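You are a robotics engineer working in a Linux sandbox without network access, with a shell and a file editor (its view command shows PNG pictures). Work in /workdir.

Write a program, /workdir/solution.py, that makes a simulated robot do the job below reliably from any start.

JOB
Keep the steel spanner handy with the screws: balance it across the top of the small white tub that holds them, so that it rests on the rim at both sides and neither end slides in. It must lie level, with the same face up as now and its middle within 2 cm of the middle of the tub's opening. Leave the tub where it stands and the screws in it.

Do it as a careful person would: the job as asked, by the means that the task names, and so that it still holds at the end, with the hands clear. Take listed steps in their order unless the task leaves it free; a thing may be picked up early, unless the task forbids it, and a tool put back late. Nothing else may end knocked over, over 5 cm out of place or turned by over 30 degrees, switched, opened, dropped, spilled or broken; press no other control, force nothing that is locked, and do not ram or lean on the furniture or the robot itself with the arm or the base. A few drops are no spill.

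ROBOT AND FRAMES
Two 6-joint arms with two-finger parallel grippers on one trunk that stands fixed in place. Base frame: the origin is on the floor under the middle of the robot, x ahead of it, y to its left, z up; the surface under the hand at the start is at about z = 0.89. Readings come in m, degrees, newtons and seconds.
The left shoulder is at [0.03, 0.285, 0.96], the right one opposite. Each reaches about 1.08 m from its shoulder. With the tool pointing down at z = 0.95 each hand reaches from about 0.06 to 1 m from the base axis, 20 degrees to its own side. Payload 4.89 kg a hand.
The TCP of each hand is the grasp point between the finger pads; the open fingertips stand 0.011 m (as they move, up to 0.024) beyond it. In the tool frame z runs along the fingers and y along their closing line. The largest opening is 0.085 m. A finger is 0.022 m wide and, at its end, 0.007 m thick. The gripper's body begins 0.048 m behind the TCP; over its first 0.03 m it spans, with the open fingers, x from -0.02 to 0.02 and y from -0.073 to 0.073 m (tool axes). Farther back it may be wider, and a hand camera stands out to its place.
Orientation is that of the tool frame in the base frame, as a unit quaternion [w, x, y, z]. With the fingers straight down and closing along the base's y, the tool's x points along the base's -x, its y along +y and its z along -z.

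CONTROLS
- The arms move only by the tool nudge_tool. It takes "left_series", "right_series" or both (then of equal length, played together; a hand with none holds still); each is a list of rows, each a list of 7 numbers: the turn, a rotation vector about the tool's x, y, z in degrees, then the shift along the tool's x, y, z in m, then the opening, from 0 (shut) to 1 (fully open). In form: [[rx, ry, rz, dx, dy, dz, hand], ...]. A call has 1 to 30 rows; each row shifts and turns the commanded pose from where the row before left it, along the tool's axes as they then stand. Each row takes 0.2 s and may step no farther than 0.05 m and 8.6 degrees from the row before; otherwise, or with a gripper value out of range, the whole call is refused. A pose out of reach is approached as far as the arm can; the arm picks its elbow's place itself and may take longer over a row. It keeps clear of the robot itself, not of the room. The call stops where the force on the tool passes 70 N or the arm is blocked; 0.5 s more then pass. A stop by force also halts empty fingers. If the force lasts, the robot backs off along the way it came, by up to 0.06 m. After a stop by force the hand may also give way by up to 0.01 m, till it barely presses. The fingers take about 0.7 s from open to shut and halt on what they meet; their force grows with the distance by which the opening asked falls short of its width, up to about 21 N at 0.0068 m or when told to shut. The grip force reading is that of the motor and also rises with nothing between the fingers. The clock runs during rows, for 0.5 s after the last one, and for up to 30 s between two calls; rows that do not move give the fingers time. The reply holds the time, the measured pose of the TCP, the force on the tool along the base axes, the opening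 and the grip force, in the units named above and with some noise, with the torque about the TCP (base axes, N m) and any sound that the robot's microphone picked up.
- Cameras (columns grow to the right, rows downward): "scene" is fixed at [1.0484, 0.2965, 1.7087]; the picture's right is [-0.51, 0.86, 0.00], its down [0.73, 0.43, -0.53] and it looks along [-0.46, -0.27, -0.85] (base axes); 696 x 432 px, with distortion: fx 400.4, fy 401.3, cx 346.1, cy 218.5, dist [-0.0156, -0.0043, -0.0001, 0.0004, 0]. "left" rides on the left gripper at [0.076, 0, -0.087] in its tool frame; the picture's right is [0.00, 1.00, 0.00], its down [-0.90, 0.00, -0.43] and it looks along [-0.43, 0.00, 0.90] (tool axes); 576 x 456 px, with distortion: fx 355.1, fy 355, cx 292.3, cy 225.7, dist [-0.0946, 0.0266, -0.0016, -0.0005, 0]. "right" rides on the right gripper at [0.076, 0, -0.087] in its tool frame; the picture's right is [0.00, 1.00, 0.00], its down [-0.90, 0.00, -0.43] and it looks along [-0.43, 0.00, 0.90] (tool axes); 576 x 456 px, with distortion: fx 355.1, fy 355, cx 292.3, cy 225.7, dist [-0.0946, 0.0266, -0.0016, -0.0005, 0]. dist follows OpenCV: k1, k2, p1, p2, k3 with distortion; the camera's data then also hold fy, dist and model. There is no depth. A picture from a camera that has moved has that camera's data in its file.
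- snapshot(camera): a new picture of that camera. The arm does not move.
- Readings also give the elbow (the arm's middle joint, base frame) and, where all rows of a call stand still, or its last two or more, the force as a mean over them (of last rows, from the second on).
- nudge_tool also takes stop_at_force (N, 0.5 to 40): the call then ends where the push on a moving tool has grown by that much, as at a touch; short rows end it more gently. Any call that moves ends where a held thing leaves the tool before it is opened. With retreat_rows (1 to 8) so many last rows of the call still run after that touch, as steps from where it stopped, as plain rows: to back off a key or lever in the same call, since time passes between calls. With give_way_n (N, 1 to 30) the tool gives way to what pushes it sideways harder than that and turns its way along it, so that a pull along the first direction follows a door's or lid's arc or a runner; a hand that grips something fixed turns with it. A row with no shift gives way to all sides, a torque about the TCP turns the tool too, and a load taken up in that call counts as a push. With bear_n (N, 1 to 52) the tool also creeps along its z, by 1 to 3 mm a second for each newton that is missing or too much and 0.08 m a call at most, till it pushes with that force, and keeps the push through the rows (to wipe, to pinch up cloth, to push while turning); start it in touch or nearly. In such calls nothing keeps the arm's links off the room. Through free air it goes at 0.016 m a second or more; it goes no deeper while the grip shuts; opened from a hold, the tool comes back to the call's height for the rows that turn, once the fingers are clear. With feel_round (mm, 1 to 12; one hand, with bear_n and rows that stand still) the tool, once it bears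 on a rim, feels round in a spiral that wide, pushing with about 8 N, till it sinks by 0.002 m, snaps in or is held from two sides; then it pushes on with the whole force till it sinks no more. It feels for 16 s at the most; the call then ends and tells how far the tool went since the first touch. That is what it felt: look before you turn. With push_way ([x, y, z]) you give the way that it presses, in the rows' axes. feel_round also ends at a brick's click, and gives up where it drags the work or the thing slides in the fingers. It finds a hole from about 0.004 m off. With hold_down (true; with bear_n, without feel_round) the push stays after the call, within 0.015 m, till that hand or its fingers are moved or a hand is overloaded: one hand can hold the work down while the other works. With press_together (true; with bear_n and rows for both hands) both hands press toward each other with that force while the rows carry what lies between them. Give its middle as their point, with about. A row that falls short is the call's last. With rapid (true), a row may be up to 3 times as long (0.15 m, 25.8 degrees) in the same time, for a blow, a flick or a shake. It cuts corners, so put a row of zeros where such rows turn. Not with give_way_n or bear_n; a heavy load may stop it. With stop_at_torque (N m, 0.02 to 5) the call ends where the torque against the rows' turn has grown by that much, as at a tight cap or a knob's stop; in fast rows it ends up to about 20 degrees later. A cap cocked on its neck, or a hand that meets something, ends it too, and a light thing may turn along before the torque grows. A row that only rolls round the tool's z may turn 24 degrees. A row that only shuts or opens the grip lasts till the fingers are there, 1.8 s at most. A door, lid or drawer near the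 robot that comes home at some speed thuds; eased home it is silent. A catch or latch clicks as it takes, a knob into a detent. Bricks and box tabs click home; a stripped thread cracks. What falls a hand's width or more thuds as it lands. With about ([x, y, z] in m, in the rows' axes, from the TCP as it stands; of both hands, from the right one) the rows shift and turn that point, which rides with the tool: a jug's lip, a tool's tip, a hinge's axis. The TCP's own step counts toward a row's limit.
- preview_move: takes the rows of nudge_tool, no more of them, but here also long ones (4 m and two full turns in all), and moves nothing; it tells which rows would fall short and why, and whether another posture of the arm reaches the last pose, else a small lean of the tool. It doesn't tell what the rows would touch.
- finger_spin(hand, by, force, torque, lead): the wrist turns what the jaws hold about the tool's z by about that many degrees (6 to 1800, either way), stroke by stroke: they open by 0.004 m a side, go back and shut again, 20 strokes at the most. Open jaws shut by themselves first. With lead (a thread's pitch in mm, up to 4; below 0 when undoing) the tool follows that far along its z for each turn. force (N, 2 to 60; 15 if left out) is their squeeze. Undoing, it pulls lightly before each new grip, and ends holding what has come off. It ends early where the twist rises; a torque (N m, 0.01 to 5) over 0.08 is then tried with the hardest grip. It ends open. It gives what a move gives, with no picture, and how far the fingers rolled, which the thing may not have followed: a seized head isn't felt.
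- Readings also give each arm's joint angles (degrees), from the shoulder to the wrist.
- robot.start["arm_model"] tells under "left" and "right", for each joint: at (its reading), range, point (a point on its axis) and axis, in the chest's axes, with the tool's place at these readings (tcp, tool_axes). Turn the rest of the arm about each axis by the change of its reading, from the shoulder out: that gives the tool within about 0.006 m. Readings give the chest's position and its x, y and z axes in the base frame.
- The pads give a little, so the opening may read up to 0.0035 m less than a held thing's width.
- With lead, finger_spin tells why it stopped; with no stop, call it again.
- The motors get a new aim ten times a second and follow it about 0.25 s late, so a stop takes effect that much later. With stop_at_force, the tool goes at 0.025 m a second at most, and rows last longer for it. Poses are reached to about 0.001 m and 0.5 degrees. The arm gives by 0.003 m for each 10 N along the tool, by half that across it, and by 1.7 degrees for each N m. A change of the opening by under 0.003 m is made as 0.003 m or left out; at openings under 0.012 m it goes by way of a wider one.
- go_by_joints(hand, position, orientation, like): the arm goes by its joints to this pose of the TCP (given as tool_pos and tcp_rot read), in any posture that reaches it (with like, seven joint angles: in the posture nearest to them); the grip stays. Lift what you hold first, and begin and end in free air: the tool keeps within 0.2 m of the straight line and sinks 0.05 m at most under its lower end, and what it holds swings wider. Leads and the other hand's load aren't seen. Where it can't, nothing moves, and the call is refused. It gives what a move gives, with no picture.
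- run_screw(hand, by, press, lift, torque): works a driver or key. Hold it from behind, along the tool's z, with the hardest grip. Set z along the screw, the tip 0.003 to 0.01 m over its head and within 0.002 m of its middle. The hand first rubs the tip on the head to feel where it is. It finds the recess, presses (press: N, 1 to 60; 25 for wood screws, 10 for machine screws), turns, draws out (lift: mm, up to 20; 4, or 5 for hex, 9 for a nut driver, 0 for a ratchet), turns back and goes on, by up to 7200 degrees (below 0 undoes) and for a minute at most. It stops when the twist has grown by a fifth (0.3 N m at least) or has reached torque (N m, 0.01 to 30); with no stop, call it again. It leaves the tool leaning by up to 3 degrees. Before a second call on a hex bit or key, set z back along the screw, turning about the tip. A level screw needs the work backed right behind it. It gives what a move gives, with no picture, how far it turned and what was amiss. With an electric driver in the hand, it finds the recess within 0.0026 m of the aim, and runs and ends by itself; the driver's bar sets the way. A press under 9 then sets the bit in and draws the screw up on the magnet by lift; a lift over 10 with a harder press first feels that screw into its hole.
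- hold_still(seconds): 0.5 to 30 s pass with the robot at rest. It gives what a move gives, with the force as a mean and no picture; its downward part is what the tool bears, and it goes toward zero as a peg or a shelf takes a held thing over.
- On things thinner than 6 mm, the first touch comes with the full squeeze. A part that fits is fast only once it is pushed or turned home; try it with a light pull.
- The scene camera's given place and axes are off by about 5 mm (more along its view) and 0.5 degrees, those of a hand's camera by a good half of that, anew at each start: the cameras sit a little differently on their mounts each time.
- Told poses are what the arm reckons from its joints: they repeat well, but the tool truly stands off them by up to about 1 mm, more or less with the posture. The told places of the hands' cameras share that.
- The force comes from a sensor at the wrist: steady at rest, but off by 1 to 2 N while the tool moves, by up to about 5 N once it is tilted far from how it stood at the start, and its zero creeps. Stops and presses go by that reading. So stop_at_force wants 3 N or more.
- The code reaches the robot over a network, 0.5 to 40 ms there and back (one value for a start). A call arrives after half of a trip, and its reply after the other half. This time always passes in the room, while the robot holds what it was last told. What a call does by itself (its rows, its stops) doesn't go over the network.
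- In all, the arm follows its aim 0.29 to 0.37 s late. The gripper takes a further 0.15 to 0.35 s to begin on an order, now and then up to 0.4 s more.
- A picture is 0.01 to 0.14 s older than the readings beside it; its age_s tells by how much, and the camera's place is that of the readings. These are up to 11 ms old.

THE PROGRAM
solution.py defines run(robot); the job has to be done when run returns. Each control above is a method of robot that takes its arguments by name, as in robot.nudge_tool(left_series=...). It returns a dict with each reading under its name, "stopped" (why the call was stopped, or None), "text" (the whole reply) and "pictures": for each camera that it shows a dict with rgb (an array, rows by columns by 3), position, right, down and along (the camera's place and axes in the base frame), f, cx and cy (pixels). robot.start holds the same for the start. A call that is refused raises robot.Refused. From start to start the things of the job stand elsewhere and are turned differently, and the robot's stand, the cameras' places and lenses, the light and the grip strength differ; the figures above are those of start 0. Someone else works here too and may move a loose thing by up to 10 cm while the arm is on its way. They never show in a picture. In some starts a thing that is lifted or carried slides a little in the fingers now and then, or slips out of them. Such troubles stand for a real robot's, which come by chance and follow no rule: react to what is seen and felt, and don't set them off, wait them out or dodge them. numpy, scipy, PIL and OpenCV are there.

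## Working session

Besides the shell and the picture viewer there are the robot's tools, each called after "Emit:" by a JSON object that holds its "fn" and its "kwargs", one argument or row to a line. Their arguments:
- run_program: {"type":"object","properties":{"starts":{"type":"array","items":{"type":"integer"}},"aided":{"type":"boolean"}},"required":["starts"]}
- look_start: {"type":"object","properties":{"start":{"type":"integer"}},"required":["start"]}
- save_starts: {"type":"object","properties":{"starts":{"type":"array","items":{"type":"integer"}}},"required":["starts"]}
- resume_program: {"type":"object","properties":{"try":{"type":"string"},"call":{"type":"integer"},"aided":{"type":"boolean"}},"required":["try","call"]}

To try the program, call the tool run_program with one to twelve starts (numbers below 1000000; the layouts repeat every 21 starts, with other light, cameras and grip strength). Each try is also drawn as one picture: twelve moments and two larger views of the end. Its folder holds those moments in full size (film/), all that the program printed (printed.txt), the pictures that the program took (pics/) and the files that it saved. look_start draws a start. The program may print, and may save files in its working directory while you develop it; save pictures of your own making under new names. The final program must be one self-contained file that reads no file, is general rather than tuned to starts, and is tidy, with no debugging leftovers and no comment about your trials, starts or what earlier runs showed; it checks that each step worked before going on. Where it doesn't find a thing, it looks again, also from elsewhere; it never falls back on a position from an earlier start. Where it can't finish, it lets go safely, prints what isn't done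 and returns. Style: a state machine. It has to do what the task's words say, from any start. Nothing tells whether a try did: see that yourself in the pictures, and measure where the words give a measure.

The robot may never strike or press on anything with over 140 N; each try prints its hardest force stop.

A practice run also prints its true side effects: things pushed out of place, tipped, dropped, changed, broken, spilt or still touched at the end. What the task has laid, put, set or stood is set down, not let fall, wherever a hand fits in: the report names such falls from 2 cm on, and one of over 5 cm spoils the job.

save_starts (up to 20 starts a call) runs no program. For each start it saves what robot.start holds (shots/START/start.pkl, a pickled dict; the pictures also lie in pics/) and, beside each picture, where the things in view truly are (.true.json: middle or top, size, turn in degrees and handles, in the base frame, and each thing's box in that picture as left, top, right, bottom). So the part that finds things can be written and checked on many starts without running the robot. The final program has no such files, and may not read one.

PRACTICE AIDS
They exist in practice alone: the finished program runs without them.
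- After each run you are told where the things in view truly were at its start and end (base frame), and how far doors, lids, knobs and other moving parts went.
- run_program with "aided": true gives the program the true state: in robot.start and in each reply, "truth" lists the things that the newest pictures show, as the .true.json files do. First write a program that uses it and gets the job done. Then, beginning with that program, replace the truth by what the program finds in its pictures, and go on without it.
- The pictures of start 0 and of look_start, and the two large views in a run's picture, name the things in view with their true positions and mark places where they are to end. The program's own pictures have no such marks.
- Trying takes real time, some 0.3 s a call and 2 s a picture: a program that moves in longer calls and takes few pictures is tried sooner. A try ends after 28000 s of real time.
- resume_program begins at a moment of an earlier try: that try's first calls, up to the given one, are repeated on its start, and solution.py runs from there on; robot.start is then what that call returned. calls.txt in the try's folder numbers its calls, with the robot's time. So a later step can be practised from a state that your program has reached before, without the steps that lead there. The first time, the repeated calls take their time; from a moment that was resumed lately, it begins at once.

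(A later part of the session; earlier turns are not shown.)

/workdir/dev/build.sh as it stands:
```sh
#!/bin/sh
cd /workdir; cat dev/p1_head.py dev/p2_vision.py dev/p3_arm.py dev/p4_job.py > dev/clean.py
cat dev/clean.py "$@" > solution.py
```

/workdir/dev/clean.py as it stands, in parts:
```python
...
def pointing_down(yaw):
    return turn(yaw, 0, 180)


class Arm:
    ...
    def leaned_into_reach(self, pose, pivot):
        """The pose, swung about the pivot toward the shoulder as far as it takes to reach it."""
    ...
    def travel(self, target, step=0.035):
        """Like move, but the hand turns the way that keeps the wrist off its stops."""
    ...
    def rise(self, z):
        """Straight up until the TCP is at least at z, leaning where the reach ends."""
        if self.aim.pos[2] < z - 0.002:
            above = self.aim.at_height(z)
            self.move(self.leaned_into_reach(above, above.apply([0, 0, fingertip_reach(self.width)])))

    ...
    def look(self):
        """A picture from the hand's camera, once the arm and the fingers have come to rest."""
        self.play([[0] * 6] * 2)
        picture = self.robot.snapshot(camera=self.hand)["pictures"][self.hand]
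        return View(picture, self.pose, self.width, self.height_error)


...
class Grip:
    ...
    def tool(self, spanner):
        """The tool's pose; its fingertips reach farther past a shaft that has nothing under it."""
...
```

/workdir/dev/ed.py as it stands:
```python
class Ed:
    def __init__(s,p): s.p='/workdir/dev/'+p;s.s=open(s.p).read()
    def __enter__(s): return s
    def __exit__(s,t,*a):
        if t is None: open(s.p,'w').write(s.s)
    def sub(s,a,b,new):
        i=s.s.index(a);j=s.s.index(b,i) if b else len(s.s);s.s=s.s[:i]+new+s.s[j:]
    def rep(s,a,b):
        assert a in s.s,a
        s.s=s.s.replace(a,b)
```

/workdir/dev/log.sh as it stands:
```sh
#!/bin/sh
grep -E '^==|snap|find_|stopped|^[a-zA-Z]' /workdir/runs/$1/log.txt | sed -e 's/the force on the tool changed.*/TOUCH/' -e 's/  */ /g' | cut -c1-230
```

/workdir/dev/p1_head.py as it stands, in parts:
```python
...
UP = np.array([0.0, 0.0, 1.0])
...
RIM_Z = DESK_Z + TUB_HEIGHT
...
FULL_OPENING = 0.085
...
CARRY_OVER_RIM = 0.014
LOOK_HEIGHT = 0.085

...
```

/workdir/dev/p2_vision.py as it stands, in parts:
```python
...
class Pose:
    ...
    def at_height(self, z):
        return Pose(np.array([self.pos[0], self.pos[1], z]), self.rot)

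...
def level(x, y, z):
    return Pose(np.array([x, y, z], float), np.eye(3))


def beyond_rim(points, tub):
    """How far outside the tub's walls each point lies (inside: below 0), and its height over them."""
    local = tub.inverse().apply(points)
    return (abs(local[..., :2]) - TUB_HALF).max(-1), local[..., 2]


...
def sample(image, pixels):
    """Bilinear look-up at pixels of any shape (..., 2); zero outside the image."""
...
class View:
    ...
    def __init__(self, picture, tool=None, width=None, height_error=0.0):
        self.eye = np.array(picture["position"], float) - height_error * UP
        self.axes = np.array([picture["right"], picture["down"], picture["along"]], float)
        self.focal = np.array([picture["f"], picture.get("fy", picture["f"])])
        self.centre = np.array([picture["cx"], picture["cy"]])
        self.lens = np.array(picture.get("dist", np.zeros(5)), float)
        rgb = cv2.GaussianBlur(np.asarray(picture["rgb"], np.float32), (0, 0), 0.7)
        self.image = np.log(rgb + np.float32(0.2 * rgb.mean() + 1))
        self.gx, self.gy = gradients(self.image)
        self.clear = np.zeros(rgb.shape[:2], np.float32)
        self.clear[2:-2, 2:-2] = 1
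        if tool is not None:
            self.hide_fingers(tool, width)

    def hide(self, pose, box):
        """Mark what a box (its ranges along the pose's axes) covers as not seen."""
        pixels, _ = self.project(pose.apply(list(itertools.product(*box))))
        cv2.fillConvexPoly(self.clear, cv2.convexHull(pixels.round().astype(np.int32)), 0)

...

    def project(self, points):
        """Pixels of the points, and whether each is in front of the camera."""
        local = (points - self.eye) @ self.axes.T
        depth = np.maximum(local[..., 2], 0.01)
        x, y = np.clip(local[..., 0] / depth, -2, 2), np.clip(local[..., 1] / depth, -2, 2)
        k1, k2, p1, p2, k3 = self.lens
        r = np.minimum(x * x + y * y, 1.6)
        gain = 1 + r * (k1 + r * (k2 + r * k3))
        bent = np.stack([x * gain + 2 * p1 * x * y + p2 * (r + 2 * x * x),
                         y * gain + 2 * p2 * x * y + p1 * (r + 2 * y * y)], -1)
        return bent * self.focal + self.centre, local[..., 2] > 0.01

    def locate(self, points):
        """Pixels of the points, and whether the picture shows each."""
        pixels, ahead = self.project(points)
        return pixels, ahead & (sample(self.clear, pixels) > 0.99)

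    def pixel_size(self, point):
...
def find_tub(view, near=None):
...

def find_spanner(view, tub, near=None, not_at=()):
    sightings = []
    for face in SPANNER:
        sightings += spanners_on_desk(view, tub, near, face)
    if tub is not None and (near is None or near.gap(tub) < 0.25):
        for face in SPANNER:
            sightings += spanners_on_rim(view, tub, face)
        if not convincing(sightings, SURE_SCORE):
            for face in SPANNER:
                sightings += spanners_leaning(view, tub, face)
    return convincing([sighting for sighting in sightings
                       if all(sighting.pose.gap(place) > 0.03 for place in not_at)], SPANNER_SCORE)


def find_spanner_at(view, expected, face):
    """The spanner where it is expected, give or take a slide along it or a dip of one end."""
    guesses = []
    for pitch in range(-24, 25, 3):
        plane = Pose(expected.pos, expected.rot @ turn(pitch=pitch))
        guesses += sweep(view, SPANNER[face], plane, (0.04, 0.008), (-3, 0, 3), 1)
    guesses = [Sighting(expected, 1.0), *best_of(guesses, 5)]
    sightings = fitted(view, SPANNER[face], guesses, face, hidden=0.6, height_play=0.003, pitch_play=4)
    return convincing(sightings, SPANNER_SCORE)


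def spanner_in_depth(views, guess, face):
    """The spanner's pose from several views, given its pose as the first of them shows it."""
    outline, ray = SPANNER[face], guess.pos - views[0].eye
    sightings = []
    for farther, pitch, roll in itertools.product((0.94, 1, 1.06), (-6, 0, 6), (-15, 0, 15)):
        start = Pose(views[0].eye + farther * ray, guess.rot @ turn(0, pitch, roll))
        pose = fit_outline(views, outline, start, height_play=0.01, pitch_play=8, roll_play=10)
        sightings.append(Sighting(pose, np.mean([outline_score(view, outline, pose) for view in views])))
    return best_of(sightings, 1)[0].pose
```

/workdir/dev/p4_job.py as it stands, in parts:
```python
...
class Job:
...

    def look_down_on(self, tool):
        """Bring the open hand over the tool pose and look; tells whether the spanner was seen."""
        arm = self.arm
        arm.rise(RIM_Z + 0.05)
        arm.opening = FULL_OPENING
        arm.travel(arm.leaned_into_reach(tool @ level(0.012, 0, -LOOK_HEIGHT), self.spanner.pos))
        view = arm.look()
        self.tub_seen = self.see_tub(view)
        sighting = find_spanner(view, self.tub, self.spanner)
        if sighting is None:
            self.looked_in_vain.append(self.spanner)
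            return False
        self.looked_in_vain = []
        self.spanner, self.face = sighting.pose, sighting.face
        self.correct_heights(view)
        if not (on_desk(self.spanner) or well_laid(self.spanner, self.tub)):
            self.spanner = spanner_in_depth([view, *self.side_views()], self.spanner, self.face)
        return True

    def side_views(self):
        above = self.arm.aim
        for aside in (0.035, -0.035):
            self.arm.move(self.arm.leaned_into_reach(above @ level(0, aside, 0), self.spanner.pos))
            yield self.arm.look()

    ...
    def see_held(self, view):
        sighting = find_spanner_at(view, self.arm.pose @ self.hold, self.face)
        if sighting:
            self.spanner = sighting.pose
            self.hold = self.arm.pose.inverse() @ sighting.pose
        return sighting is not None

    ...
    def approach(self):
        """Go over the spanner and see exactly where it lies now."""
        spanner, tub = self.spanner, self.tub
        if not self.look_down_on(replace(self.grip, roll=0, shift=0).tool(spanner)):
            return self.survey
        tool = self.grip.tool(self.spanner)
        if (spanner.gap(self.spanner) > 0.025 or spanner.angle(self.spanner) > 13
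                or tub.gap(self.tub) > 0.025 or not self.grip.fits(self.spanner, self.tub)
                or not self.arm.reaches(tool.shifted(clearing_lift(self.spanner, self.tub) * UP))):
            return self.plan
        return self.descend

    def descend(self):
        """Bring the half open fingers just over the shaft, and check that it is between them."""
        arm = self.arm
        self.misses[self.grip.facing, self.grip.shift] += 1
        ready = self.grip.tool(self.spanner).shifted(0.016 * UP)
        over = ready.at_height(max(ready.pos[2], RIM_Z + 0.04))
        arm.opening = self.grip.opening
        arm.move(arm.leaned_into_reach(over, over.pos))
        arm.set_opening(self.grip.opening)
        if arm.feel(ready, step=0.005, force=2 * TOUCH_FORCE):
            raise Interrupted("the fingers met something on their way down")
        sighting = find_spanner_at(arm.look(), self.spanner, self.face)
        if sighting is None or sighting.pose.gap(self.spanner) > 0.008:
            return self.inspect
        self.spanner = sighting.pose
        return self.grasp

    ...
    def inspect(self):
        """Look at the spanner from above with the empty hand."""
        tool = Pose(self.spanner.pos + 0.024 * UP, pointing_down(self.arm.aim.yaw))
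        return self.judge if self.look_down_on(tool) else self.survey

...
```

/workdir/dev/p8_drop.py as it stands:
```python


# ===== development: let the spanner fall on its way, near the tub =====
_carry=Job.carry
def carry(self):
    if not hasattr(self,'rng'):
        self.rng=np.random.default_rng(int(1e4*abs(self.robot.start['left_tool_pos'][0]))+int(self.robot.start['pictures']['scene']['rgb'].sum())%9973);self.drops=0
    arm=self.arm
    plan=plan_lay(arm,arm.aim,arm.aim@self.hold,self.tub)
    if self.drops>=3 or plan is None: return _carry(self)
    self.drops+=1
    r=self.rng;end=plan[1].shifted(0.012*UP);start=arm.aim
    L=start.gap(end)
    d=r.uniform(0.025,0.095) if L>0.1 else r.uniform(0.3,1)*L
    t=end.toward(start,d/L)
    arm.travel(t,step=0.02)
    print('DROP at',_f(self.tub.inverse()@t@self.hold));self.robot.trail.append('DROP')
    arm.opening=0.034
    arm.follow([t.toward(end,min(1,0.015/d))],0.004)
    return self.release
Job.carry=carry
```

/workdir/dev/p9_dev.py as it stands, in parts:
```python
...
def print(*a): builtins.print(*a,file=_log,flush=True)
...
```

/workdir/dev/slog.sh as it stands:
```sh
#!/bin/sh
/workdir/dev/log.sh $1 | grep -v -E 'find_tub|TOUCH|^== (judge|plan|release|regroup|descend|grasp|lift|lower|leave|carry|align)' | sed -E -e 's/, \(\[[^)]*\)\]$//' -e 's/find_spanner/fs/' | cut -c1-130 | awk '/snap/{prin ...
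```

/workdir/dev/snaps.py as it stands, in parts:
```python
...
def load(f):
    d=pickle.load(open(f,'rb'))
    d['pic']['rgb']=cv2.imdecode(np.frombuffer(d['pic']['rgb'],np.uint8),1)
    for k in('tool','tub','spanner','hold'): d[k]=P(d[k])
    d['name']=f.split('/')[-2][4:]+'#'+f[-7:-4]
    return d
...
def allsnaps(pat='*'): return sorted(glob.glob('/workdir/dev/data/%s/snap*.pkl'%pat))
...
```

View /workdir/dev/r.png

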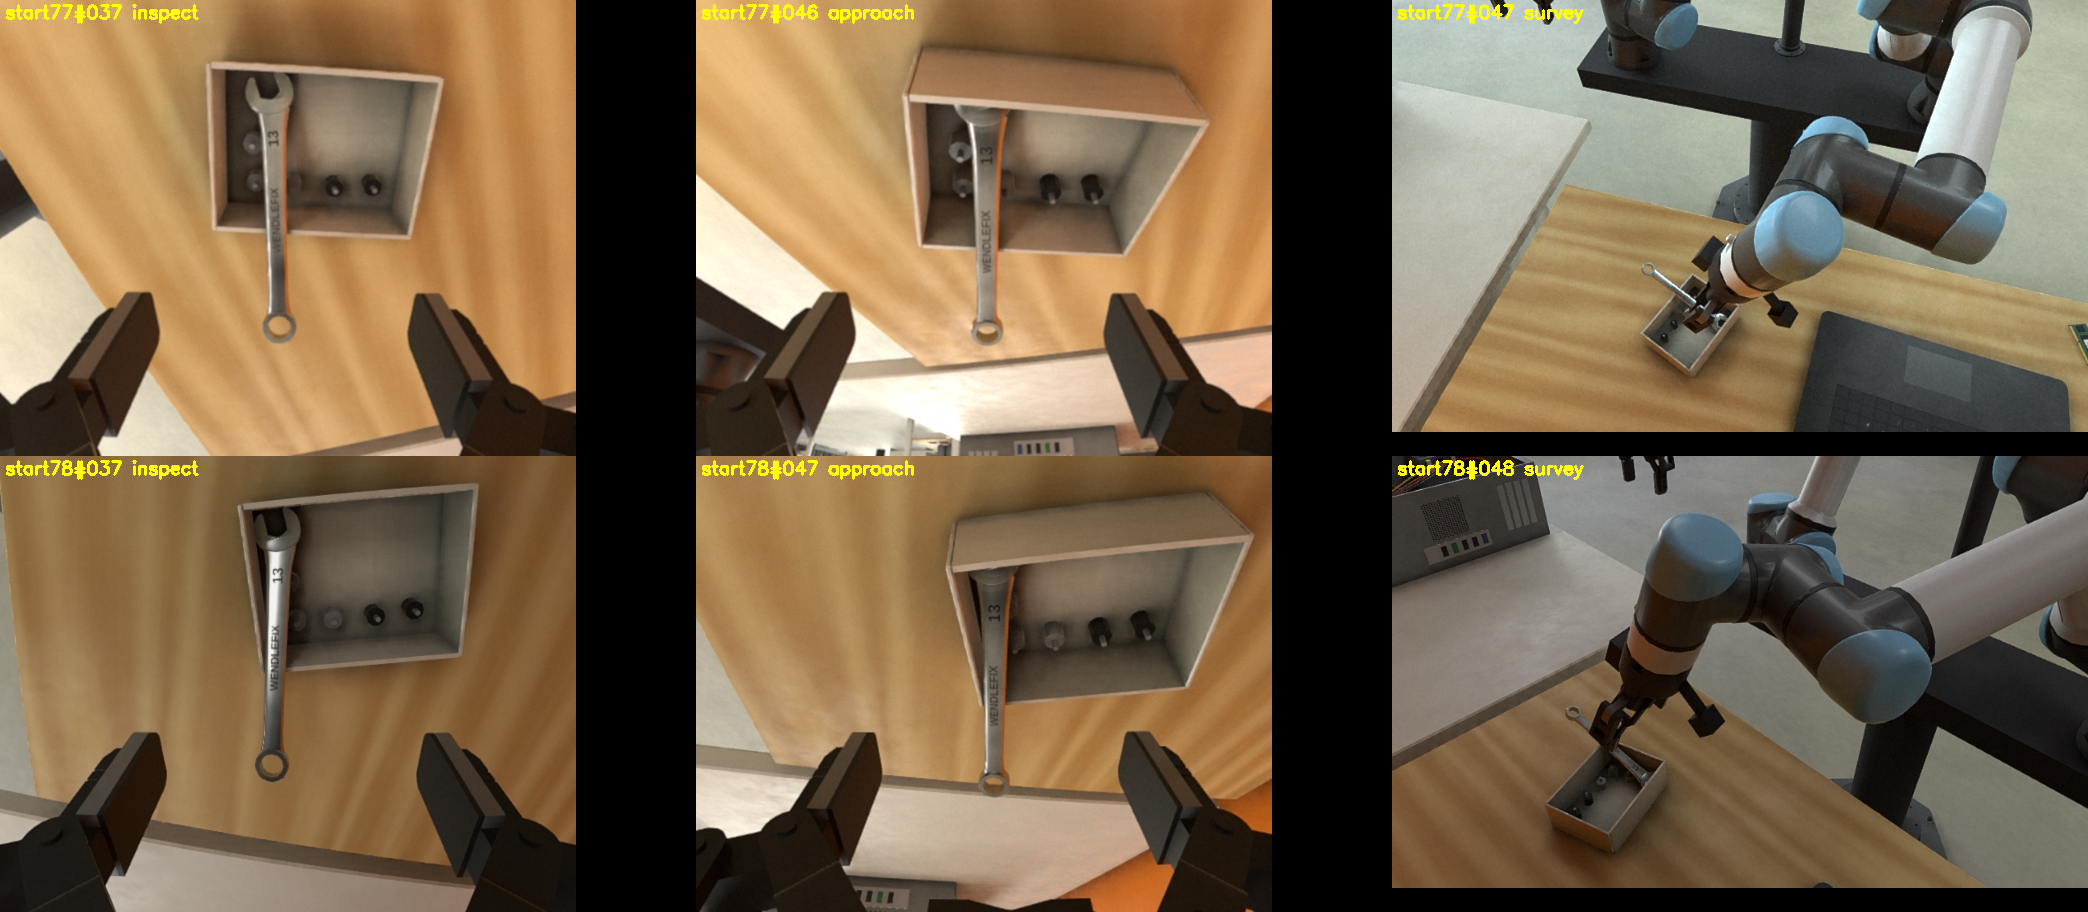

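```bash
cd /workdir/dev; cat > /tmp/e.py <<'E'
from ed import Ed
with Ed('p2_vision.py') as e:
    e.rep('''        self.clear[2:-2, 2:-2] = 1
''','''        self.clear[2:-2, 2:-2] = 1
        self.tub = None
''')
    e.rep('''    def project(self, points):''','''    def past(self, tub):
        """This view without what the tub's walls hide."""
        view = copy.copy(self)
        view.tub = tub
        return view

    def project(self, points):''')
    e.rep('''        pixels, ahead = self.project(points)
        return pixels, ahead & (sample(self.clear, pixels) > 0.99)
''','''        pixels, seen = self.project(points)
        if self.tub is not None:
            outside, height = beyond_rim(points, self.tub)
            share = np.maximum(-height, 0) / np.maximum(self.eye[2] - points[..., 2], 0.01)
            at_rim = points + share[..., None] * (self.eye - points)
            seen &= (outside > 0) == (beyond_rim(at_rim, self.tub)[0] > 0)
        return pixels, seen & (sample(self.clear, pixels) > 0.99)
''')
    e.rep('''def find_spanner(view, tub, near=None, not_at=()):
    sightings = []
''','''def find_spanner(view, tub, near=None, not_at=()):
    view, sightings = view.past(tub), []
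''')
    e.rep('''def find_spanner_at(view, expected, face):
    """The spanner where it is expected, give or take a slide along it or a dip of one end."""
    guesses = []
''','''def find_spanner_at(view, tub, expected, face):
    """The spanner where it is expected, give or take a slide along it or a dip of one end."""
    view, guesses = view.past(tub), []
''')
    e.rep('''def spanner_in_depth(views, guess, face):
    """The spanner's pose from several views, given its pose as the first of them shows it."""
''','''def spanner_in_depth(views, tub, guess, face):
    """The spanner's pose from several views, given its pose as the first of them shows it."""
    views = [view.past(tub) for view in views]
''')
with Ed('p4_job.py') as e:
    e.rep("find_spanner_at(view, self.arm.pose","find_spanner_at(view, self.tub, self.arm.pose")
    e.rep("find_spanner_at(arm.look(), self.spanner","find_spanner_at(arm.look(), self.tub, self.spanner")
    e.rep("spanner_in_depth([view, *self.side_views()], self.spanner, self.face)","spanner_in_depth([view, *self.side_views()], self.tub, self.spanner, self.face)")
    e.sub('    def look_down_on','        view = arm.look()','''    def look_down_on(self, yaw):
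        """Bring the open hand over the spanner and look; tells whether the spanner was seen."""
        arm = self.arm
        arm.rise(RIM_Z + 0.05)
        arm.opening = FULL_OPENING
        above = Pose(self.spanner.pos, pointing_down(yaw)) @ level(0.012, 0, -LOOK_HEIGHT)
        arm.travel(arm.leaned_into_reach(above, self.spanner.pos))
''')
    e.rep("self.look_down_on(replace(self.grip, roll=0, shift=0).tool(spanner))","self.look_down_on(spanner.yaw + self.grip.facing)")
    e.rep('''        tool = Pose(self.spanner.pos + 0.024 * UP, pointing_down(self.arm.aim.yaw))
        return self.judge if self.look_down_on(tool) else self.survey''','''        return self.judge if self.look_down_on(self.arm.aim.yaw) else self.survey''')
with Ed('p1_head.py') as e:
    e.rep("LOOK_HEIGHT = 0.085","LOOK_HEIGHT = 0.107")
E
PYTHONPATH=. python3 /tmp/e.py && ./build.sh dev/p8_drop.py dev/p9_dev.py && cat > t11.py <<'E'
from snaps import *
def f(p): return f"[{p.pos[0]:.4f} {p.pos[1]:.4f} {p.pos[2]:.4f}] y{p.yaw:.1f} p{p.pitch:.1f} r{p.roll:.1f}"
S.SPANNER_SCORE=0.3
def job(fn):
    d=load(fn);t=d['truth'].get('spanner')
    if t is None or t['centre'][2]<0.9 or d['state'] not in('survey','approach','inspect'): return
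    v=view(d);near=None if d['state']=='survey' else d['spanner']
    tub=S.find_tub(v,None if near is None else d['tub'])
    tub=(tub.pose if tub else d['tub'])
    if near is None: tub=tub.at_height(S.RIM_Z)
    s=S.find_spanner(v,tub,near)
    return f"{d['name']} {d['cam']} {d['state']} true {t['centre']} {t['yaw']} {t['tilt']} "+(f'{f(s.pose)} {s.score:.2f} face {s.face}' if s else 'None')
if __name__=='__main__':
    from multiprocessing import Pool
    fs=[]
    for a in sys.argv[1:]:
        r,lo,hi=a.split(':');fs+=[x for x in allsnaps(r) if int(lo)<=int(x[-7:-4])<=int(hi)]
    with Pool(2) as P_:
        for o in P_.imap(job,fs):
            if o: print(o)
E
time OMP_NUM_THREADS=1 python3 t11.py 011_start77:37:80 011_start78:37:100
```

```text
start77#037 left inspect true [0.778, -0.013, 0.931] 75.0 24 [0.7770 -0.0103 0.9309] y73.9 p26.8 r2.3 0.85 face 1
start77#040 left inspect true [0.778, -0.013, 0.931] 75.0 24 [0.7761 -0.0114 0.9302] y73.6 p23.1 r2.4 0.83 face 1
start77#043 left inspect true [0.778, -0.013, 0.931] 75.0 24 [0.7767 -0.0111 0.9304] y73.6 p25.5 r0.9 0.80 face 1
start77#046 left approach true [0.778, -0.013, 0.931] 75.0 24 [0.7766 -0.0106 0.9309] y73.5 p23.5 r1.7 0.65 face 1
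start77#047 scene survey true [0.778, -0.013, 0.931] 75.0 24 [0.7662 -0.0238 0.9313] y74.5 p24.9 r2.3 0.61 face 1
start77#049 scene survey true [0.778, -0.013, 0.931] 75.0 24 [0.7658 -0.0237 0.9306] y74.6 p24.7 r2.3 0.69 face 1
start77#052 left approach true [0.778, -0.013, 0.931] 75.0 24 [0.7771 -0.0090 0.9323] y73.7 p22.9 r1.5 0.69 face 1
start77#053 scene survey true [0.778, -0.013, 0.931] 75.0 24 [0.7656 -0.0238 0.9304] y74.3 p24.7 r2.1 0.60 face 1
start77#055 scene survey true [0.778, -0.013, 0.931] 75.0 24 [0.7657 -0.0238 0.9305] y74.5 p24.8 r2.3 0.69 face 1
start77#058 left survey true [0.778, -0.013, 0.931] 75.0 24 [0.8074 -0.0710 0.8946] y99.5 p0.1 r0.0 0.60 face -1
start77#061 left survey true [0.778, -0.013, 0.931] 75.0 24 [0.7811 -0.0138 0.9273] y69.5 p33.2 r-1.4 0.65 face 1
start77#064 left survey true [0.778, -0.013, 0.931] 75.0 24 [0.7807 -0.0150 0.9307] y74.0 p24.0 r1.3 0.66 face 1
start77#068 right survey true [0.778, -0.013, 0.931] 75.0 24 [0.7810 -0.0085 0.9271] y75.6 p24.5 r5.0 0.56 face 1
start77#071 right survey true [0.778, -0.013, 0.931] 75.0 24 [0.7790 -0.0087 0.9296] y74.0 p24.6 r1.4 0.64 face 1
start77#074 right survey true [0.778, -0.013, 0.931] 75.0 24 [0.7793 -0.0088 0.9292] y74.9 p24.6 r3.3 0.65 face 1
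start77#076 scene survey true [0.778, -0.013, 0.931] 75.0 24 [0.7658 -0.0237 0.9306] y74.6 p24.7 r2.4 0.69 face 1
start77#079 left approach true [0.778, -0.013, 0.931] 75.0 24 [0.7770 -0.0091 0.9328] y73.7 p22.3 r1.4 0.62 face 1
start77#080 scene survey true [0.778, -0.013, 0.931] 75.0 24 [0.7472 -0.0610 0.9214] y-118.6 p27.6 r-3.3 0.54 face -1
start78#037 right inspect true [0.742, -0.113, 0.931] 102.0 25 [0.7416 -0.1069 0.9313] y100.7 p25.4 r-2.9 0.88 face 1
start78#040 right inspect true [0.742, -0.113, 0.931] 102.0 25 [0.7415 -0.1063 0.9290] y101.1 p28.5 r-3.5 0.82 face 1
start78#043 right inspect true [0.742, -0.113, 0.931] 102.0 25 [0.7414 -0.1053 0.9305] y100.0 p28.3 r-5.1 0.84 face 1
start78#047 left approach true [0.742, -0.113, 0.931] 102.0 25 [0.7502 -0.1234 0.9287] y101.3 p18.4 r-1.9 0.59 face -1
start78#048 scene survey true [0.742, -0.113, 0.931] 102.0 25 [0.7616 -0.1186 0.9345] y94.0 p10.5 r-2.1 0.63 face -1
start78#052 right approach true [0.742, -0.113, 0.931] 102.0 25 [0.7436 -0.1121 0.9285] y101.2 p18.6 r-1.7 0.75 face 1
start78#055 right approach true [0.742, -0.113, 0.931] 102.0 25 [0.7425 -0.1103 0.9279] y100.3 p21.4 r-1.1 0.76 face 1
start78#058 right approach true [0.742, -0.113, 0.931] 102.0 25 [0.7433 -0.1111 0.9319] y101.7 p22.2 r-4.0 0.72 face 1
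start78#063 left approach true [0.742, -0.113, 0.931] 102.0 25 [0.7495 -0.1201 0.9274] y101.1 p20.3 r-2.1 0.59 face -1
start78#064 scene survey true [0.742, -0.113, 0.931] 102.0 25 [0.7618 -0.1177 0.9346] y94.5 p11.3 r-2.3 0.59 face -1
start78#068 right approach true [0.742, -0.113, 0.931] 102.0 25 [0.7434 -0.1112 0.9275] y100.8 p20.0 r-2.0 0.78 face 1
start78#071 right approach true [0.742, -0.113, 0.931] 102.0 25 [0.7429 -0.1080 0.9312] y100.7 p25.0 r-1.5 0.82 face 1
start78#074 right approach true [0.742, -0.113, 0.931] 102.0 25 [0.7427 -0.1086 0.9303] y100.4 p24.5 r-4.9 0.79 face 1
start78#079 left approach true [0.742, -0.113, 0.931] 102.0 25 [0.7499 -0.1228 0.9294] y101.1 p18.0 r-1.9 0.60 face -1
start78#080 scene survey true [0.742, -0.113, 0.931] 102.0 25 [0.7617 -0.1185 0.9345] y94.1 p10.6 r-2.1 0.62 face -1
start78#084 right approach true [0.742, -0.113, 0.931] 102.0 25 [0.7434 -0.1114 0.9270] y101.2 p19.7 r-2.3 0.75 face 1
start78#087 right approach true [0.742, -0.113, 0.931] 102.0 25 [0.7430 -0.1086 0.9323] y100.7 p25.2 r-1.9 0.76 face 1
start78#090 right approach true [0.742, -0.113, 0.931] 102.0 25 [0.7428 -0.1124 0.9344] y101.6 p21.8 r-3.3 0.63 face 1
start78#095 left approach true [0.742, -0.113, 0.931] 102.0 25 [0.7512 -0.1282 0.9275] y101.2 p17.0 r-1.7 0.60 face -1
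start78#096 scene survey true [0.742, -0.113, 0.931] 102.0 25 [0.7617 -0.1186 0.9346] y94.1 p10.5 r-2.0 0.62 face -1
start78#100 right approach true [0.742, -0.113, 0.931] 102.0 25 [0.7430 -0.1103 0.9290] y100.6 p21.7 r-2.3 0.77 face 1
real	3m37.413s
user	6m54.681s
sys	0m1.871s
```

Emit:
{"fn": "resume_program", "kwargs": {
  "try": "011_start77",
  "call": 36,
  "aided": true
}}

```text
start 77: the program crashed; ended at 185 s after 63 calls; force stops 0; side effects: spanner is still touched; picture: runs/012_start77/film.png
truly, at the start (base frame, m): spanner middle [0.635, -0.028, 0.894], turned 90.0 degrees; screw tub middle [0.814, 0.008, 0.912], turned -21.0 degrees; thumbscrew middle [0.768, -0.002, 0.902], turned -23.0 degrees; thumbscrew middle [0.791, -0.012, 0.902], turned -23.0 degrees; thumbscrew middle [0.775, 0.024, 0.902], turned -18.0 degrees; thumbscrew middle [0.818, -0.023, 0.902], turned -21.0 degrees; thumbscrew middle [0.844, -0.03, 0.902], turned -20.0 degrees
truly, at the end (base frame, m): spanner middle [0.772, -0.011, 0.985], turned 75.0 degrees; screw tub middle [0.814, 0.009, 0.912], turned -21.0 degrees; thumbscrew middle [0.768, -0.002, 0.902], turned -23.0 degrees; thumbscrew middle [0.775, 0.024, 0.902], turned -18.0 degrees; thumbscrew middle [0.791, -0.011, 0.902], turned -23.0 degrees; thumbscrew middle [0.818, -0.022, 0.902], turned -21.0 degrees; thumbscrew middle [0.844, -0.03, 0.902], turned -21.0 degrees; laptop middle [0.87, 0.4, 0.899], turned -93.0 degrees
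truly, parts that move: first pine bench laptop power button slides from 0 (shut) to 2 (open) mm: -0 at the start, -0 to -0 on the way, -0 at the end
Traceback (most recent call last):
  File "solution.py", line 1226, in run
    spy=_Spy(robot);spy.job=Job(spy);spy.job.run();builtins.print(*spy.trail,spy.job.trouble or '')
                                     ~~~~~~~~~~~^^
  File "solution.py", line 870, in run
    state = state()
  File "solution.py", line 1220, in w
    return g(s)
  File "solution.py", line 1165, in carry
    self.rng=np.random.default_rng(int(1e4*abs(self.robot.start['left_tool_pos'][0]))+int(self.robot.start['pictures']['scene']['rgb'].sum())%9973);self.drops=0
                                                                                          ~~~~~~~~~~~~~~~~~~~~~~~~~~~~^^^^^^^^^
KeyError: 'scene'
```

Emit:
{"fn": "resume_program", "kwargs": {
  "try": "011_start78",
  "call": 36,
  "aided": true
}}

```text
start 78: the program crashed; ended at 259 s after 105 calls; force stops 0; side effects: spanner is still touched; picture: runs/013_start78/film.png
truly, at the start (base frame, m): spanner middle [0.598, -0.224, 0.894], turned 90.0 degrees; screw tub middle [0.784, -0.066, 0.912], turned 19.0 degrees; thumbscrew middle [0.755, -0.103, 0.902], turned 17.0 degrees; thumbscrew middle [0.744, -0.079, 0.902], turned 22.0 degrees; thumbscrew middle [0.779, -0.096, 0.902], turned 17.0 degrees; thumbscrew middle [0.807, -0.087, 0.902], turned 18.0 degrees; first pine bench laptop power button middle [0.906, 0.22, 0.909], slid to -0.0 (shut 0.0, open 0.002); laptop middle [0.82, 0.4, 0.899], turned -93.0 degrees
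truly, at the end (base frame, m): spanner middle [0.668, -0.131, 0.949], turned 101.0 degrees; screw tub middle [0.784, -0.065, 0.912], turned 18.0 degrees; thumbscrew middle [0.754, -0.103, 0.902], turned 17.0 degrees; thumbscrew middle [0.744, -0.078, 0.902], turned 22.0 degrees; thumbscrew middle [0.779, -0.095, 0.902], turned 16.0 degrees; thumbscrew middle [0.807, -0.086, 0.902], turned 18.0 degrees; thumbscrew middle [0.831, -0.076, 0.902], turned 19.0 degrees
truly, parts that move: first pine bench laptop power button slides from 0 (shut) to 2 (open) mm: -0 at the start, -0 to -0 on the way, -0 at the end
Traceback (most recent call last):
  File "solution.py", line 1226, in run
    spy=_Spy(robot);spy.job=Job(spy);spy.job.run();builtins.print(*spy.trail,spy.job.trouble or '')
                                     ~~~~~~~~~~~^^
  File "solution.py", line 870, in run
    state = state()
  File "solution.py", line 1220, in w
    return g(s)
  File "solution.py", line 1165, in carry
    self.rng=np.random.default_rng(int(1e4*abs(self.robot.start['left_tool_pos'][0]))+int(self.robot.start['pictures']['scene']['rgb'].sum())%9973);self.drops=0
                                                                                          ~~~~~~~~~~~~~~~~~~~~~~~~~~~~^^^^^^^^^
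KeyError: 'scene'
```

Emit:
{"fn": "resume_program", "kwargs": {
  "try": "009_start63",
  "call": 36,
  "aided": true
}}

```text
start 63: the program crashed; ended at 107 s after 30 calls; force stops 0; side effects: spanner is still touched; picture: runs/014_start63/film.png
truly, at the start (base frame, m): spanner middle [0.622, -0.147, 0.894], turned 90.0 degrees; screw tub middle [0.888, 0.108, 0.912], turned 49.0 degrees; laptop middle [0.87, 0.45, 0.899], turned -93.0 degrees; thumbscrew middle [0.86, 0.077, 0.902], turned 52.0 degrees; first pine bench laptop power button middle [0.956, 0.27, 0.909], slid to -0.0 (shut 0.0, open 0.002); thumbscrew middle [0.881, 0.061, 0.902], turned 47.0 degrees; thumbscrew middle [0.899, 0.079, 0.902], turned 47.0 degrees; thumbscrew middle [0.918, 0.101, 0.902], turned 49.0 degrees; thumbscrew middle [0.934, 0.123, 0.902], turned 49.0 degrees
truly, at the end (base frame, m): spanner middle [0.878, 0.067, 0.954], turned 99.0 degrees; screw tub middle [0.888, 0.108, 0.912], turned 49.0 degrees; thumbscrew middle [0.86, 0.077, 0.902], turned 52.0 degrees; thumbscrew middle [0.899, 0.079, 0.902], turned 47.0 degrees; thumbscrew middle [0.881, 0.061, 0.902], turned 47.0 degrees; thumbscrew middle [0.918, 0.101, 0.902], turned 49.0 degrees; thumbscrew middle [0.934, 0.123, 0.902], turned 49.0 degrees; laptop middle [0.87, 0.45, 0.899], turned -93.0 degrees; first pine bench laptop lid middle [1.038, 0.441, 1.032], turned to 108.0 degrees (shut 0.0, open 130.0)
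truly, parts that move: first pine bench laptop power button slides from 0 (shut) to 2 (open) mm: -0 at the start, -0 to -0 on the way, -0 at the end; first pine bench laptop lid turns from 0 (shut) to 130 (open) degrees: 108 at the start, 108 to 108 on the way, 108 at the end
Traceback (most recent call last):
  File "solution.py", line 1226, in run
    spy=_Spy(robot);spy.job=Job(spy);spy.job.run();builtins.print(*spy.trail,spy.job.trouble or '')
                                     ~~~~~~~~~~~^^
  File "solution.py", line 870, in run
    state = state()
  File "solution.py", line 1220, in w
    return g(s)
  File "solution.py", line 1165, in carry
    self.rng=np.random.default_rng(int(1e4*abs(self.robot.start['left_tool_pos'][0]))+int(self.robot.start['pictures']['scene']['rgb'].sum())%9973);self.drops=0
                                                                                          ~~~~~~~~~~~~~~~~~~~~~~~~~~~~^^^^^^^^^
KeyError: 'scene'
```

```bash
cd /workdir; sed -i "s/self.rng=np.random.default_rng(.*);self.drops=0/self.rng=np.random.default_rng();self.drops=0/" dev/p8_drop.py; dev/build.sh dev/p8_drop.py dev/p9_dev.py; for r in 012_start77 013_start78 014_start63; do echo "--- $r"; dev/slog.sh $r; done
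```

```text
--- 012_start77
== survey left 
 #1 snap scene [([0.778, -0.013, 0.931], 75.0, 24) fs [0.7626 -0.0137 0.9062] y60.5 p-23.5 r3.6 s=0.62 face 1
== approach right Grip(facing=180, lean=8, roll=16, shift=0.02, shallow=False) 
 #5 snap right [([0.778, -0.013, 0.931], 75.0, 24) fs [0.7776 -0.0120 0.9272] y74.9 p21.9 r1.2 s=0.60 face 1
 #8 snap right [([0.778, -0.013, 0.931], 75.0, 24) #11 snap right [([0.778, -0.013, 0.931], 75.0, 24)== approach left Grip(facing=0, lean=0, roll=0, shift=0.01, shallow=False) 
 #15 snap left [([0.778, -0.013, 0.931], 75.0, 24) fs [0.7765 -0.0116 0.9337] y73.7 p24.5 r1.6 s=0.83 face 1
 #18 snap left [([0.778, -0.013, 0.931], 75.0, 24) #21 snap left [([0.778, -0.013, 0.931], 75.0, 24) #26 snap left [([0.778, -0.013, 0.931], 75.0, 24) fs_at [0.7777 -0.0078 0.9334] y73.7 p22.5 r-1.0 s=0.72 face 1
 #31 snap left [([0.776, -0.012, 0.931], 75.0, 24) fs_at None
grasp: the spanner is not in the fingers as planned
== inspect left 
 #37 snap left [([0.776, -0.012, 0.931], 75.0, 24) fs [0.7736 -0.0095 0.9247] y74.1 p28.7 r2.5 s=0.81 face 1
 #40 snap left [([0.776, -0.012, 0.931], 75.0, 24) #43 snap left [([0.776, -0.012, 0.931], 75.0, 24)== approach left Grip(facing=0, lean=0, roll=8, shift=0.01, shallow=False) 
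 #46 snap left [([0.776, -0.012, 0.931], 75.0, 24) fs [0.7735 -0.0112 0.9311] y73.8 p22.4 r1.6 s=0.81 face 1
 #49 snap left [([0.776, -0.012, 0.931], 75.0, 24) #52 snap left [([0.776, -0.012, 0.931], 75.0, 24) #57 snap left [([0.776, -0.012, 0.931], 75.0, 24) fs_at [0.7743 -0.0093 0.9312] y74.1 p24.5 r-0.7 s=0.76 face 1
 #62 snap left [([0.773, -0.011, 0.931], 75.0, 24) fs_at [0.7742 -0.0053 0.9335] y75.9 p25.4 r7.9 s=0.67 face 1
--- 013_start78
== survey left 
 #1 snap scene [([0.742, -0.113, 0.931], 102.0, 25) fs [0.7640 -0.1338 0.9402] y-77.6 p-29.1 r2.4 s=0.66 face -1
== approach right Grip(facing=0, lean=0, roll=0, shift=0.01, shallow=False) 
 #4 snap right [([0.742, -0.113, 0.931], 102.0, 25) fs [0.7439 -0.1162 0.9333] y100.7 p24.5 r-2.2 s=0.75 face 1
 #7 snap right [([0.742, -0.113, 0.931], 102.0, 25) #10 snap right [([0.742, -0.113, 0.931], 102.0, 25)== approach left Grip(facing=0, lean=0, roll=0, shift=-0.035, shallow=False) relay 
 #14 snap left [([0.742, -0.113, 0.931], 102.0, 25) fs [0.7478 -0.1099 0.9262] y100.9 p24.0 r-2.9 s=0.82 face 1
 #17 snap left [([0.742, -0.113, 0.931], 102.0, 25) #20 snap left [([0.742, -0.113, 0.931], 102.0, 25) #25 snap left [([0.742, -0.113, 0.931], 102.0, 25) fs_at [0.7486 -0.1185 0.9312] y101.0 p21.6 r-10.9 s=0.73 face 1
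== inspect left relay 
 #29 snap left [([0.742, -0.113, 0.931], 102.0, 25) fs [0.7478 -0.1098 0.9288] y100.7 p24.9 r-3.1 s=0.81 face 1
 #32 snap left [([0.742, -0.113, 0.931], 102.0, 25) #35 snap left [([0.742, -0.113, 0.931], 102.0, 25)== approach left Grip(facing=0, lean=0, roll=0, shift=-0.035, shallow=False) relay 
 #38 snap left [([0.742, -0.113, 0.931], 102.0, 25) fs [0.7480 -0.1097 0.9284] y100.7 p25.4 r-3.5 s=0.81 face 1
 #41 snap left [([0.742, -0.113, 0.931], 102.0, 25) #44 snap left [([0.742, -0.113, 0.931], 102.0, 25) #49 snap left [([0.742, -0.113, 0.931], 102.0, 25) fs_at [0.7488 -0.1178 0.9317] y101.1 p21.7 r-9.0 s=0.73 face 1
== inspect left relay 
 #53 snap left [([0.742, -0.113, 0.931], 102.0, 25) fs [0.7479 -0.1104 0.9307] y100.9 p21.9 r-2.6 s=0.79 face 1
 #56 snap left [([0.742, -0.113, 0.931], 102.0, 25) #59 snap left [([0.742, -0.113, 0.931], 102.0, 25)== approach right Grip(facing=180, lean=0, roll=0, shift=-0.035, shallow=False) relay 
 #63 snap right [([0.742, -0.113, 0.931], 102.0, 25) fs [0.7442 -0.1188 0.9325] y101.0 p22.6 r-1.3 s=0.70 face 1
 #66 snap right [([0.742, -0.113, 0.931], 102.0, 25) #69 snap right [([0.742, -0.113, 0.931], 102.0, 25) #74 snap right [([0.742, -0.113, 0.931], 102.0, 25) fs_at [0.7436 -0.1153 0.9336] y100.8 p26.9 r-1.4 s=0.69 face 1
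 #79 snap right [([0.743, -0.113, 0.931], 102.0, 25) fs_at [0.7441 -0.1149 0.9338] y100.7 p27.5 r-0.1 s=0.78 face 1
== set_aside right relay hold [-0.0343 0.0005 0.0162] y-179.9 p0.2 r-0.2 
== inspect right relay 
 #89 snap right [([0.663, -0.132, 0.894], 101.0, 1) fs [0.6647 -0.1352 0.8924] y100.6 p-0.2 r-0.0 s=0.85 face 1
== approach left Grip(facing=0, lean=0, roll=0, shift=0, shallow=False) 
 #93 snap left [([0.663, -0.132, 0.894], 101.0, 1) fs [0.6696 -0.1297 0.8909] y99.8 p0.4 r0.0 s=0.74 face 1
 #98 snap left [([0.663, -0.132, 0.894], 101.0, 1) fs_at [0.6689 -0.1297 0.8872] y100.3 p4.5 r0.0 s=0.78 face 1
 #104 snap left [([0.668, -0.131, 0.894], 101.0, 1) fs_at [0.6727 -0.1285 0.8927] y100.1 p0.1 r0.0 s=0.86 face 1
--- 014_start63
== survey left 
 #1 snap scene [([0.878, 0.067, 0.938], 99.0, 27) fs [0.8671 0.0348 0.8936] y98.1 p-0.0 r0.0 s=0.64 face 1
== approach left Grip(facing=0, lean=12, roll=0, shift=-0.035, shallow=False) relay 
 #4 snap left [([0.878, 0.067, 0.938], 99.0, 27) fs [0.8807 0.0705 0.9275] y95.7 p13.3 r18.2 s=0.79 face 1
 #7 snap left [([0.878, 0.067, 0.938], 99.0, 27) #10 snap left [([0.878, 0.067, 0.938], 99.0, 27)== approach left Grip(facing=0, lean=16, roll=8, shift=0.01, shallow=False) 
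 #13 snap left [([0.878, 0.067, 0.938], 99.0, 27) fs [0.8800 0.0665 0.9259] y97.0 p9.8 r13.9 s=0.80 face 1
 #16 snap left [([0.878, 0.067, 0.938], 99.0, 27) #19 snap left [([0.878, 0.067, 0.938], 99.0, 27) #24 snap left [([0.878, 0.067, 0.938], 99.0, 27) fs_at [0.8783 0.0690 0.9374] y98.0 p3.0 r32.0 s=0.88 face 1
 #29 snap left [([0.878, 0.067, 0.938], 99.0, 27) fs_at [0.8784 0.0685 0.9368] y97.0 p3.9 r8.0 s=0.72 face 1
```

```bash
cd /workdir; grep in_depth runs/012_start77/log.txt runs/013_start78/log.txt runs/014_start63/log.txt; sed -n '/== descend/,$p' runs/014_start63/log.txt | cut -c1-150
```

```text
runs/012_start77/log.txt:     in_depth [0.7777 -0.0101 0.9310] y74.1 p24.4 r1.6 tilt 24.4
runs/012_start77/log.txt:     in_depth [0.7765 -0.0114 0.9314] y73.8 p23.6 r-1.0 tilt 23.6
runs/012_start77/log.txt:     in_depth [0.7737 -0.0096 0.9301] y74.1 p26.3 r6.3 tilt 27.1
runs/012_start77/log.txt:     in_depth [0.7736 -0.0105 0.9313] y73.8 p23.8 r-0.8 tilt 23.8
runs/013_start78/log.txt:     in_depth [0.7440 -0.1163 0.9314] y100.6 p24.5 r-0.6 tilt 24.5
runs/013_start78/log.txt:     in_depth [0.7479 -0.1098 0.9297] y100.6 p25.6 r-10.7 tilt 28.1
runs/013_start78/log.txt:     in_depth [0.7477 -0.1093 0.9293] y100.6 p25.2 r-7.8 tilt 26.6
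runs/013_start78/log.txt:     in_depth [0.7477 -0.1090 0.9295] y100.5 p25.4 r-9.0 tilt 27.1
runs/013_start78/log.txt:     in_depth [0.7479 -0.1089 0.9296] y100.5 p25.5 r-8.0 tilt 26.9
runs/013_start78/log.txt:     in_depth [0.7438 -0.1162 0.9315] y100.7 p24.6 r-1.4 tilt 24.6
runs/014_start63/log.txt:     in_depth [0.8788 0.0688 0.9356] y97.8 p4.4 r28.9 tilt 29.3
runs/014_start63/log.txt:     in_depth [0.8790 0.0677 0.9352] y98.0 p3.9 r32.0 tilt 32.3
== descend left    
    #20 l 4 t 95.0 [0.8789, 0.0856, 0.975] F [-0.4, -1.0, 0.7] w 0.0316 0.1 elb 23.1 j7 -73.5 
    #21 l 3 t 96.2 [0.8789, 0.0856, 0.9751] F [-0.5, -1.0, 0.6] w 0.0316 0.0 elb 23.1 j7 -73.5 
    #22 l 2 t 97.2 [0.879, 0.0854, 0.9659] F [-0.4, -0.9, 1.1] w 0.0316 0.1 elb 24.9 j7 -73.5 
    #23 l 2 t 98.2 [0.8791, 0.0855, 0.9659] F [-0.3, -0.6, 1.2] w 0.0316 0.0 elb 24.9 j7 -73.5 
    #24 snap left [([0.878, 0.067, 0.938], 99.0, 27), ([0.888, 0.108, 0.912], 49.0, 0)]
     find_spanner_at [0.8783 0.0690 0.9374] y98.0 p3.0 r32.0 s=0.88 face 1
== grasp left    
    #25 l 1 t 99.4 [0.878, 0.0864, 0.9646] F [-0.3, -0.7, 0.5] w 0.0316 0.0 elb 24.6 j7 -73.3 
    #26 l 13 t 102.7 [0.8779, 0.0865, 0.9524] F [-0.1, -0.6, 0.7] w 0.0316 0.1 elb 26.8 j7 -73.4 
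    #27 l 3 t 104.3 [0.8779, 0.0865, 0.9525] F [0.2, -0.7, 1.0] w 0.0139 43.8 elb 26.8 j7 -73.4 
    #28 l 2 t 105.3 [0.8779, 0.0865, 0.9525] F [-0.1, -0.8, 1.0] w 0.0139 44.4 elb 26.8 j7 -73.4 
    #29 snap left [([0.878, 0.067, 0.938], 99.0, 27), ([0.888, 0.108, 0.912], 49.0, 0)]
     find_spanner_at [0.8784 0.0685 0.9368] y97.0 p3.9 r8.0 s=0.72 face 1
== lift left   hold [-0.0113 -0.0000 0.0202] y0.3 p16.3 r-0.5 
    #30 l 2 t 106.8 [0.8779, 0.0864, 0.9683] F [0.1, -1.4, -0.9] w 0.0139 43.4 elb 23.9 j7 -73.3 
== carry left   hold [-0.0113 -0.0000 0.0202] y0.3 p16.3 r-0.5 
```

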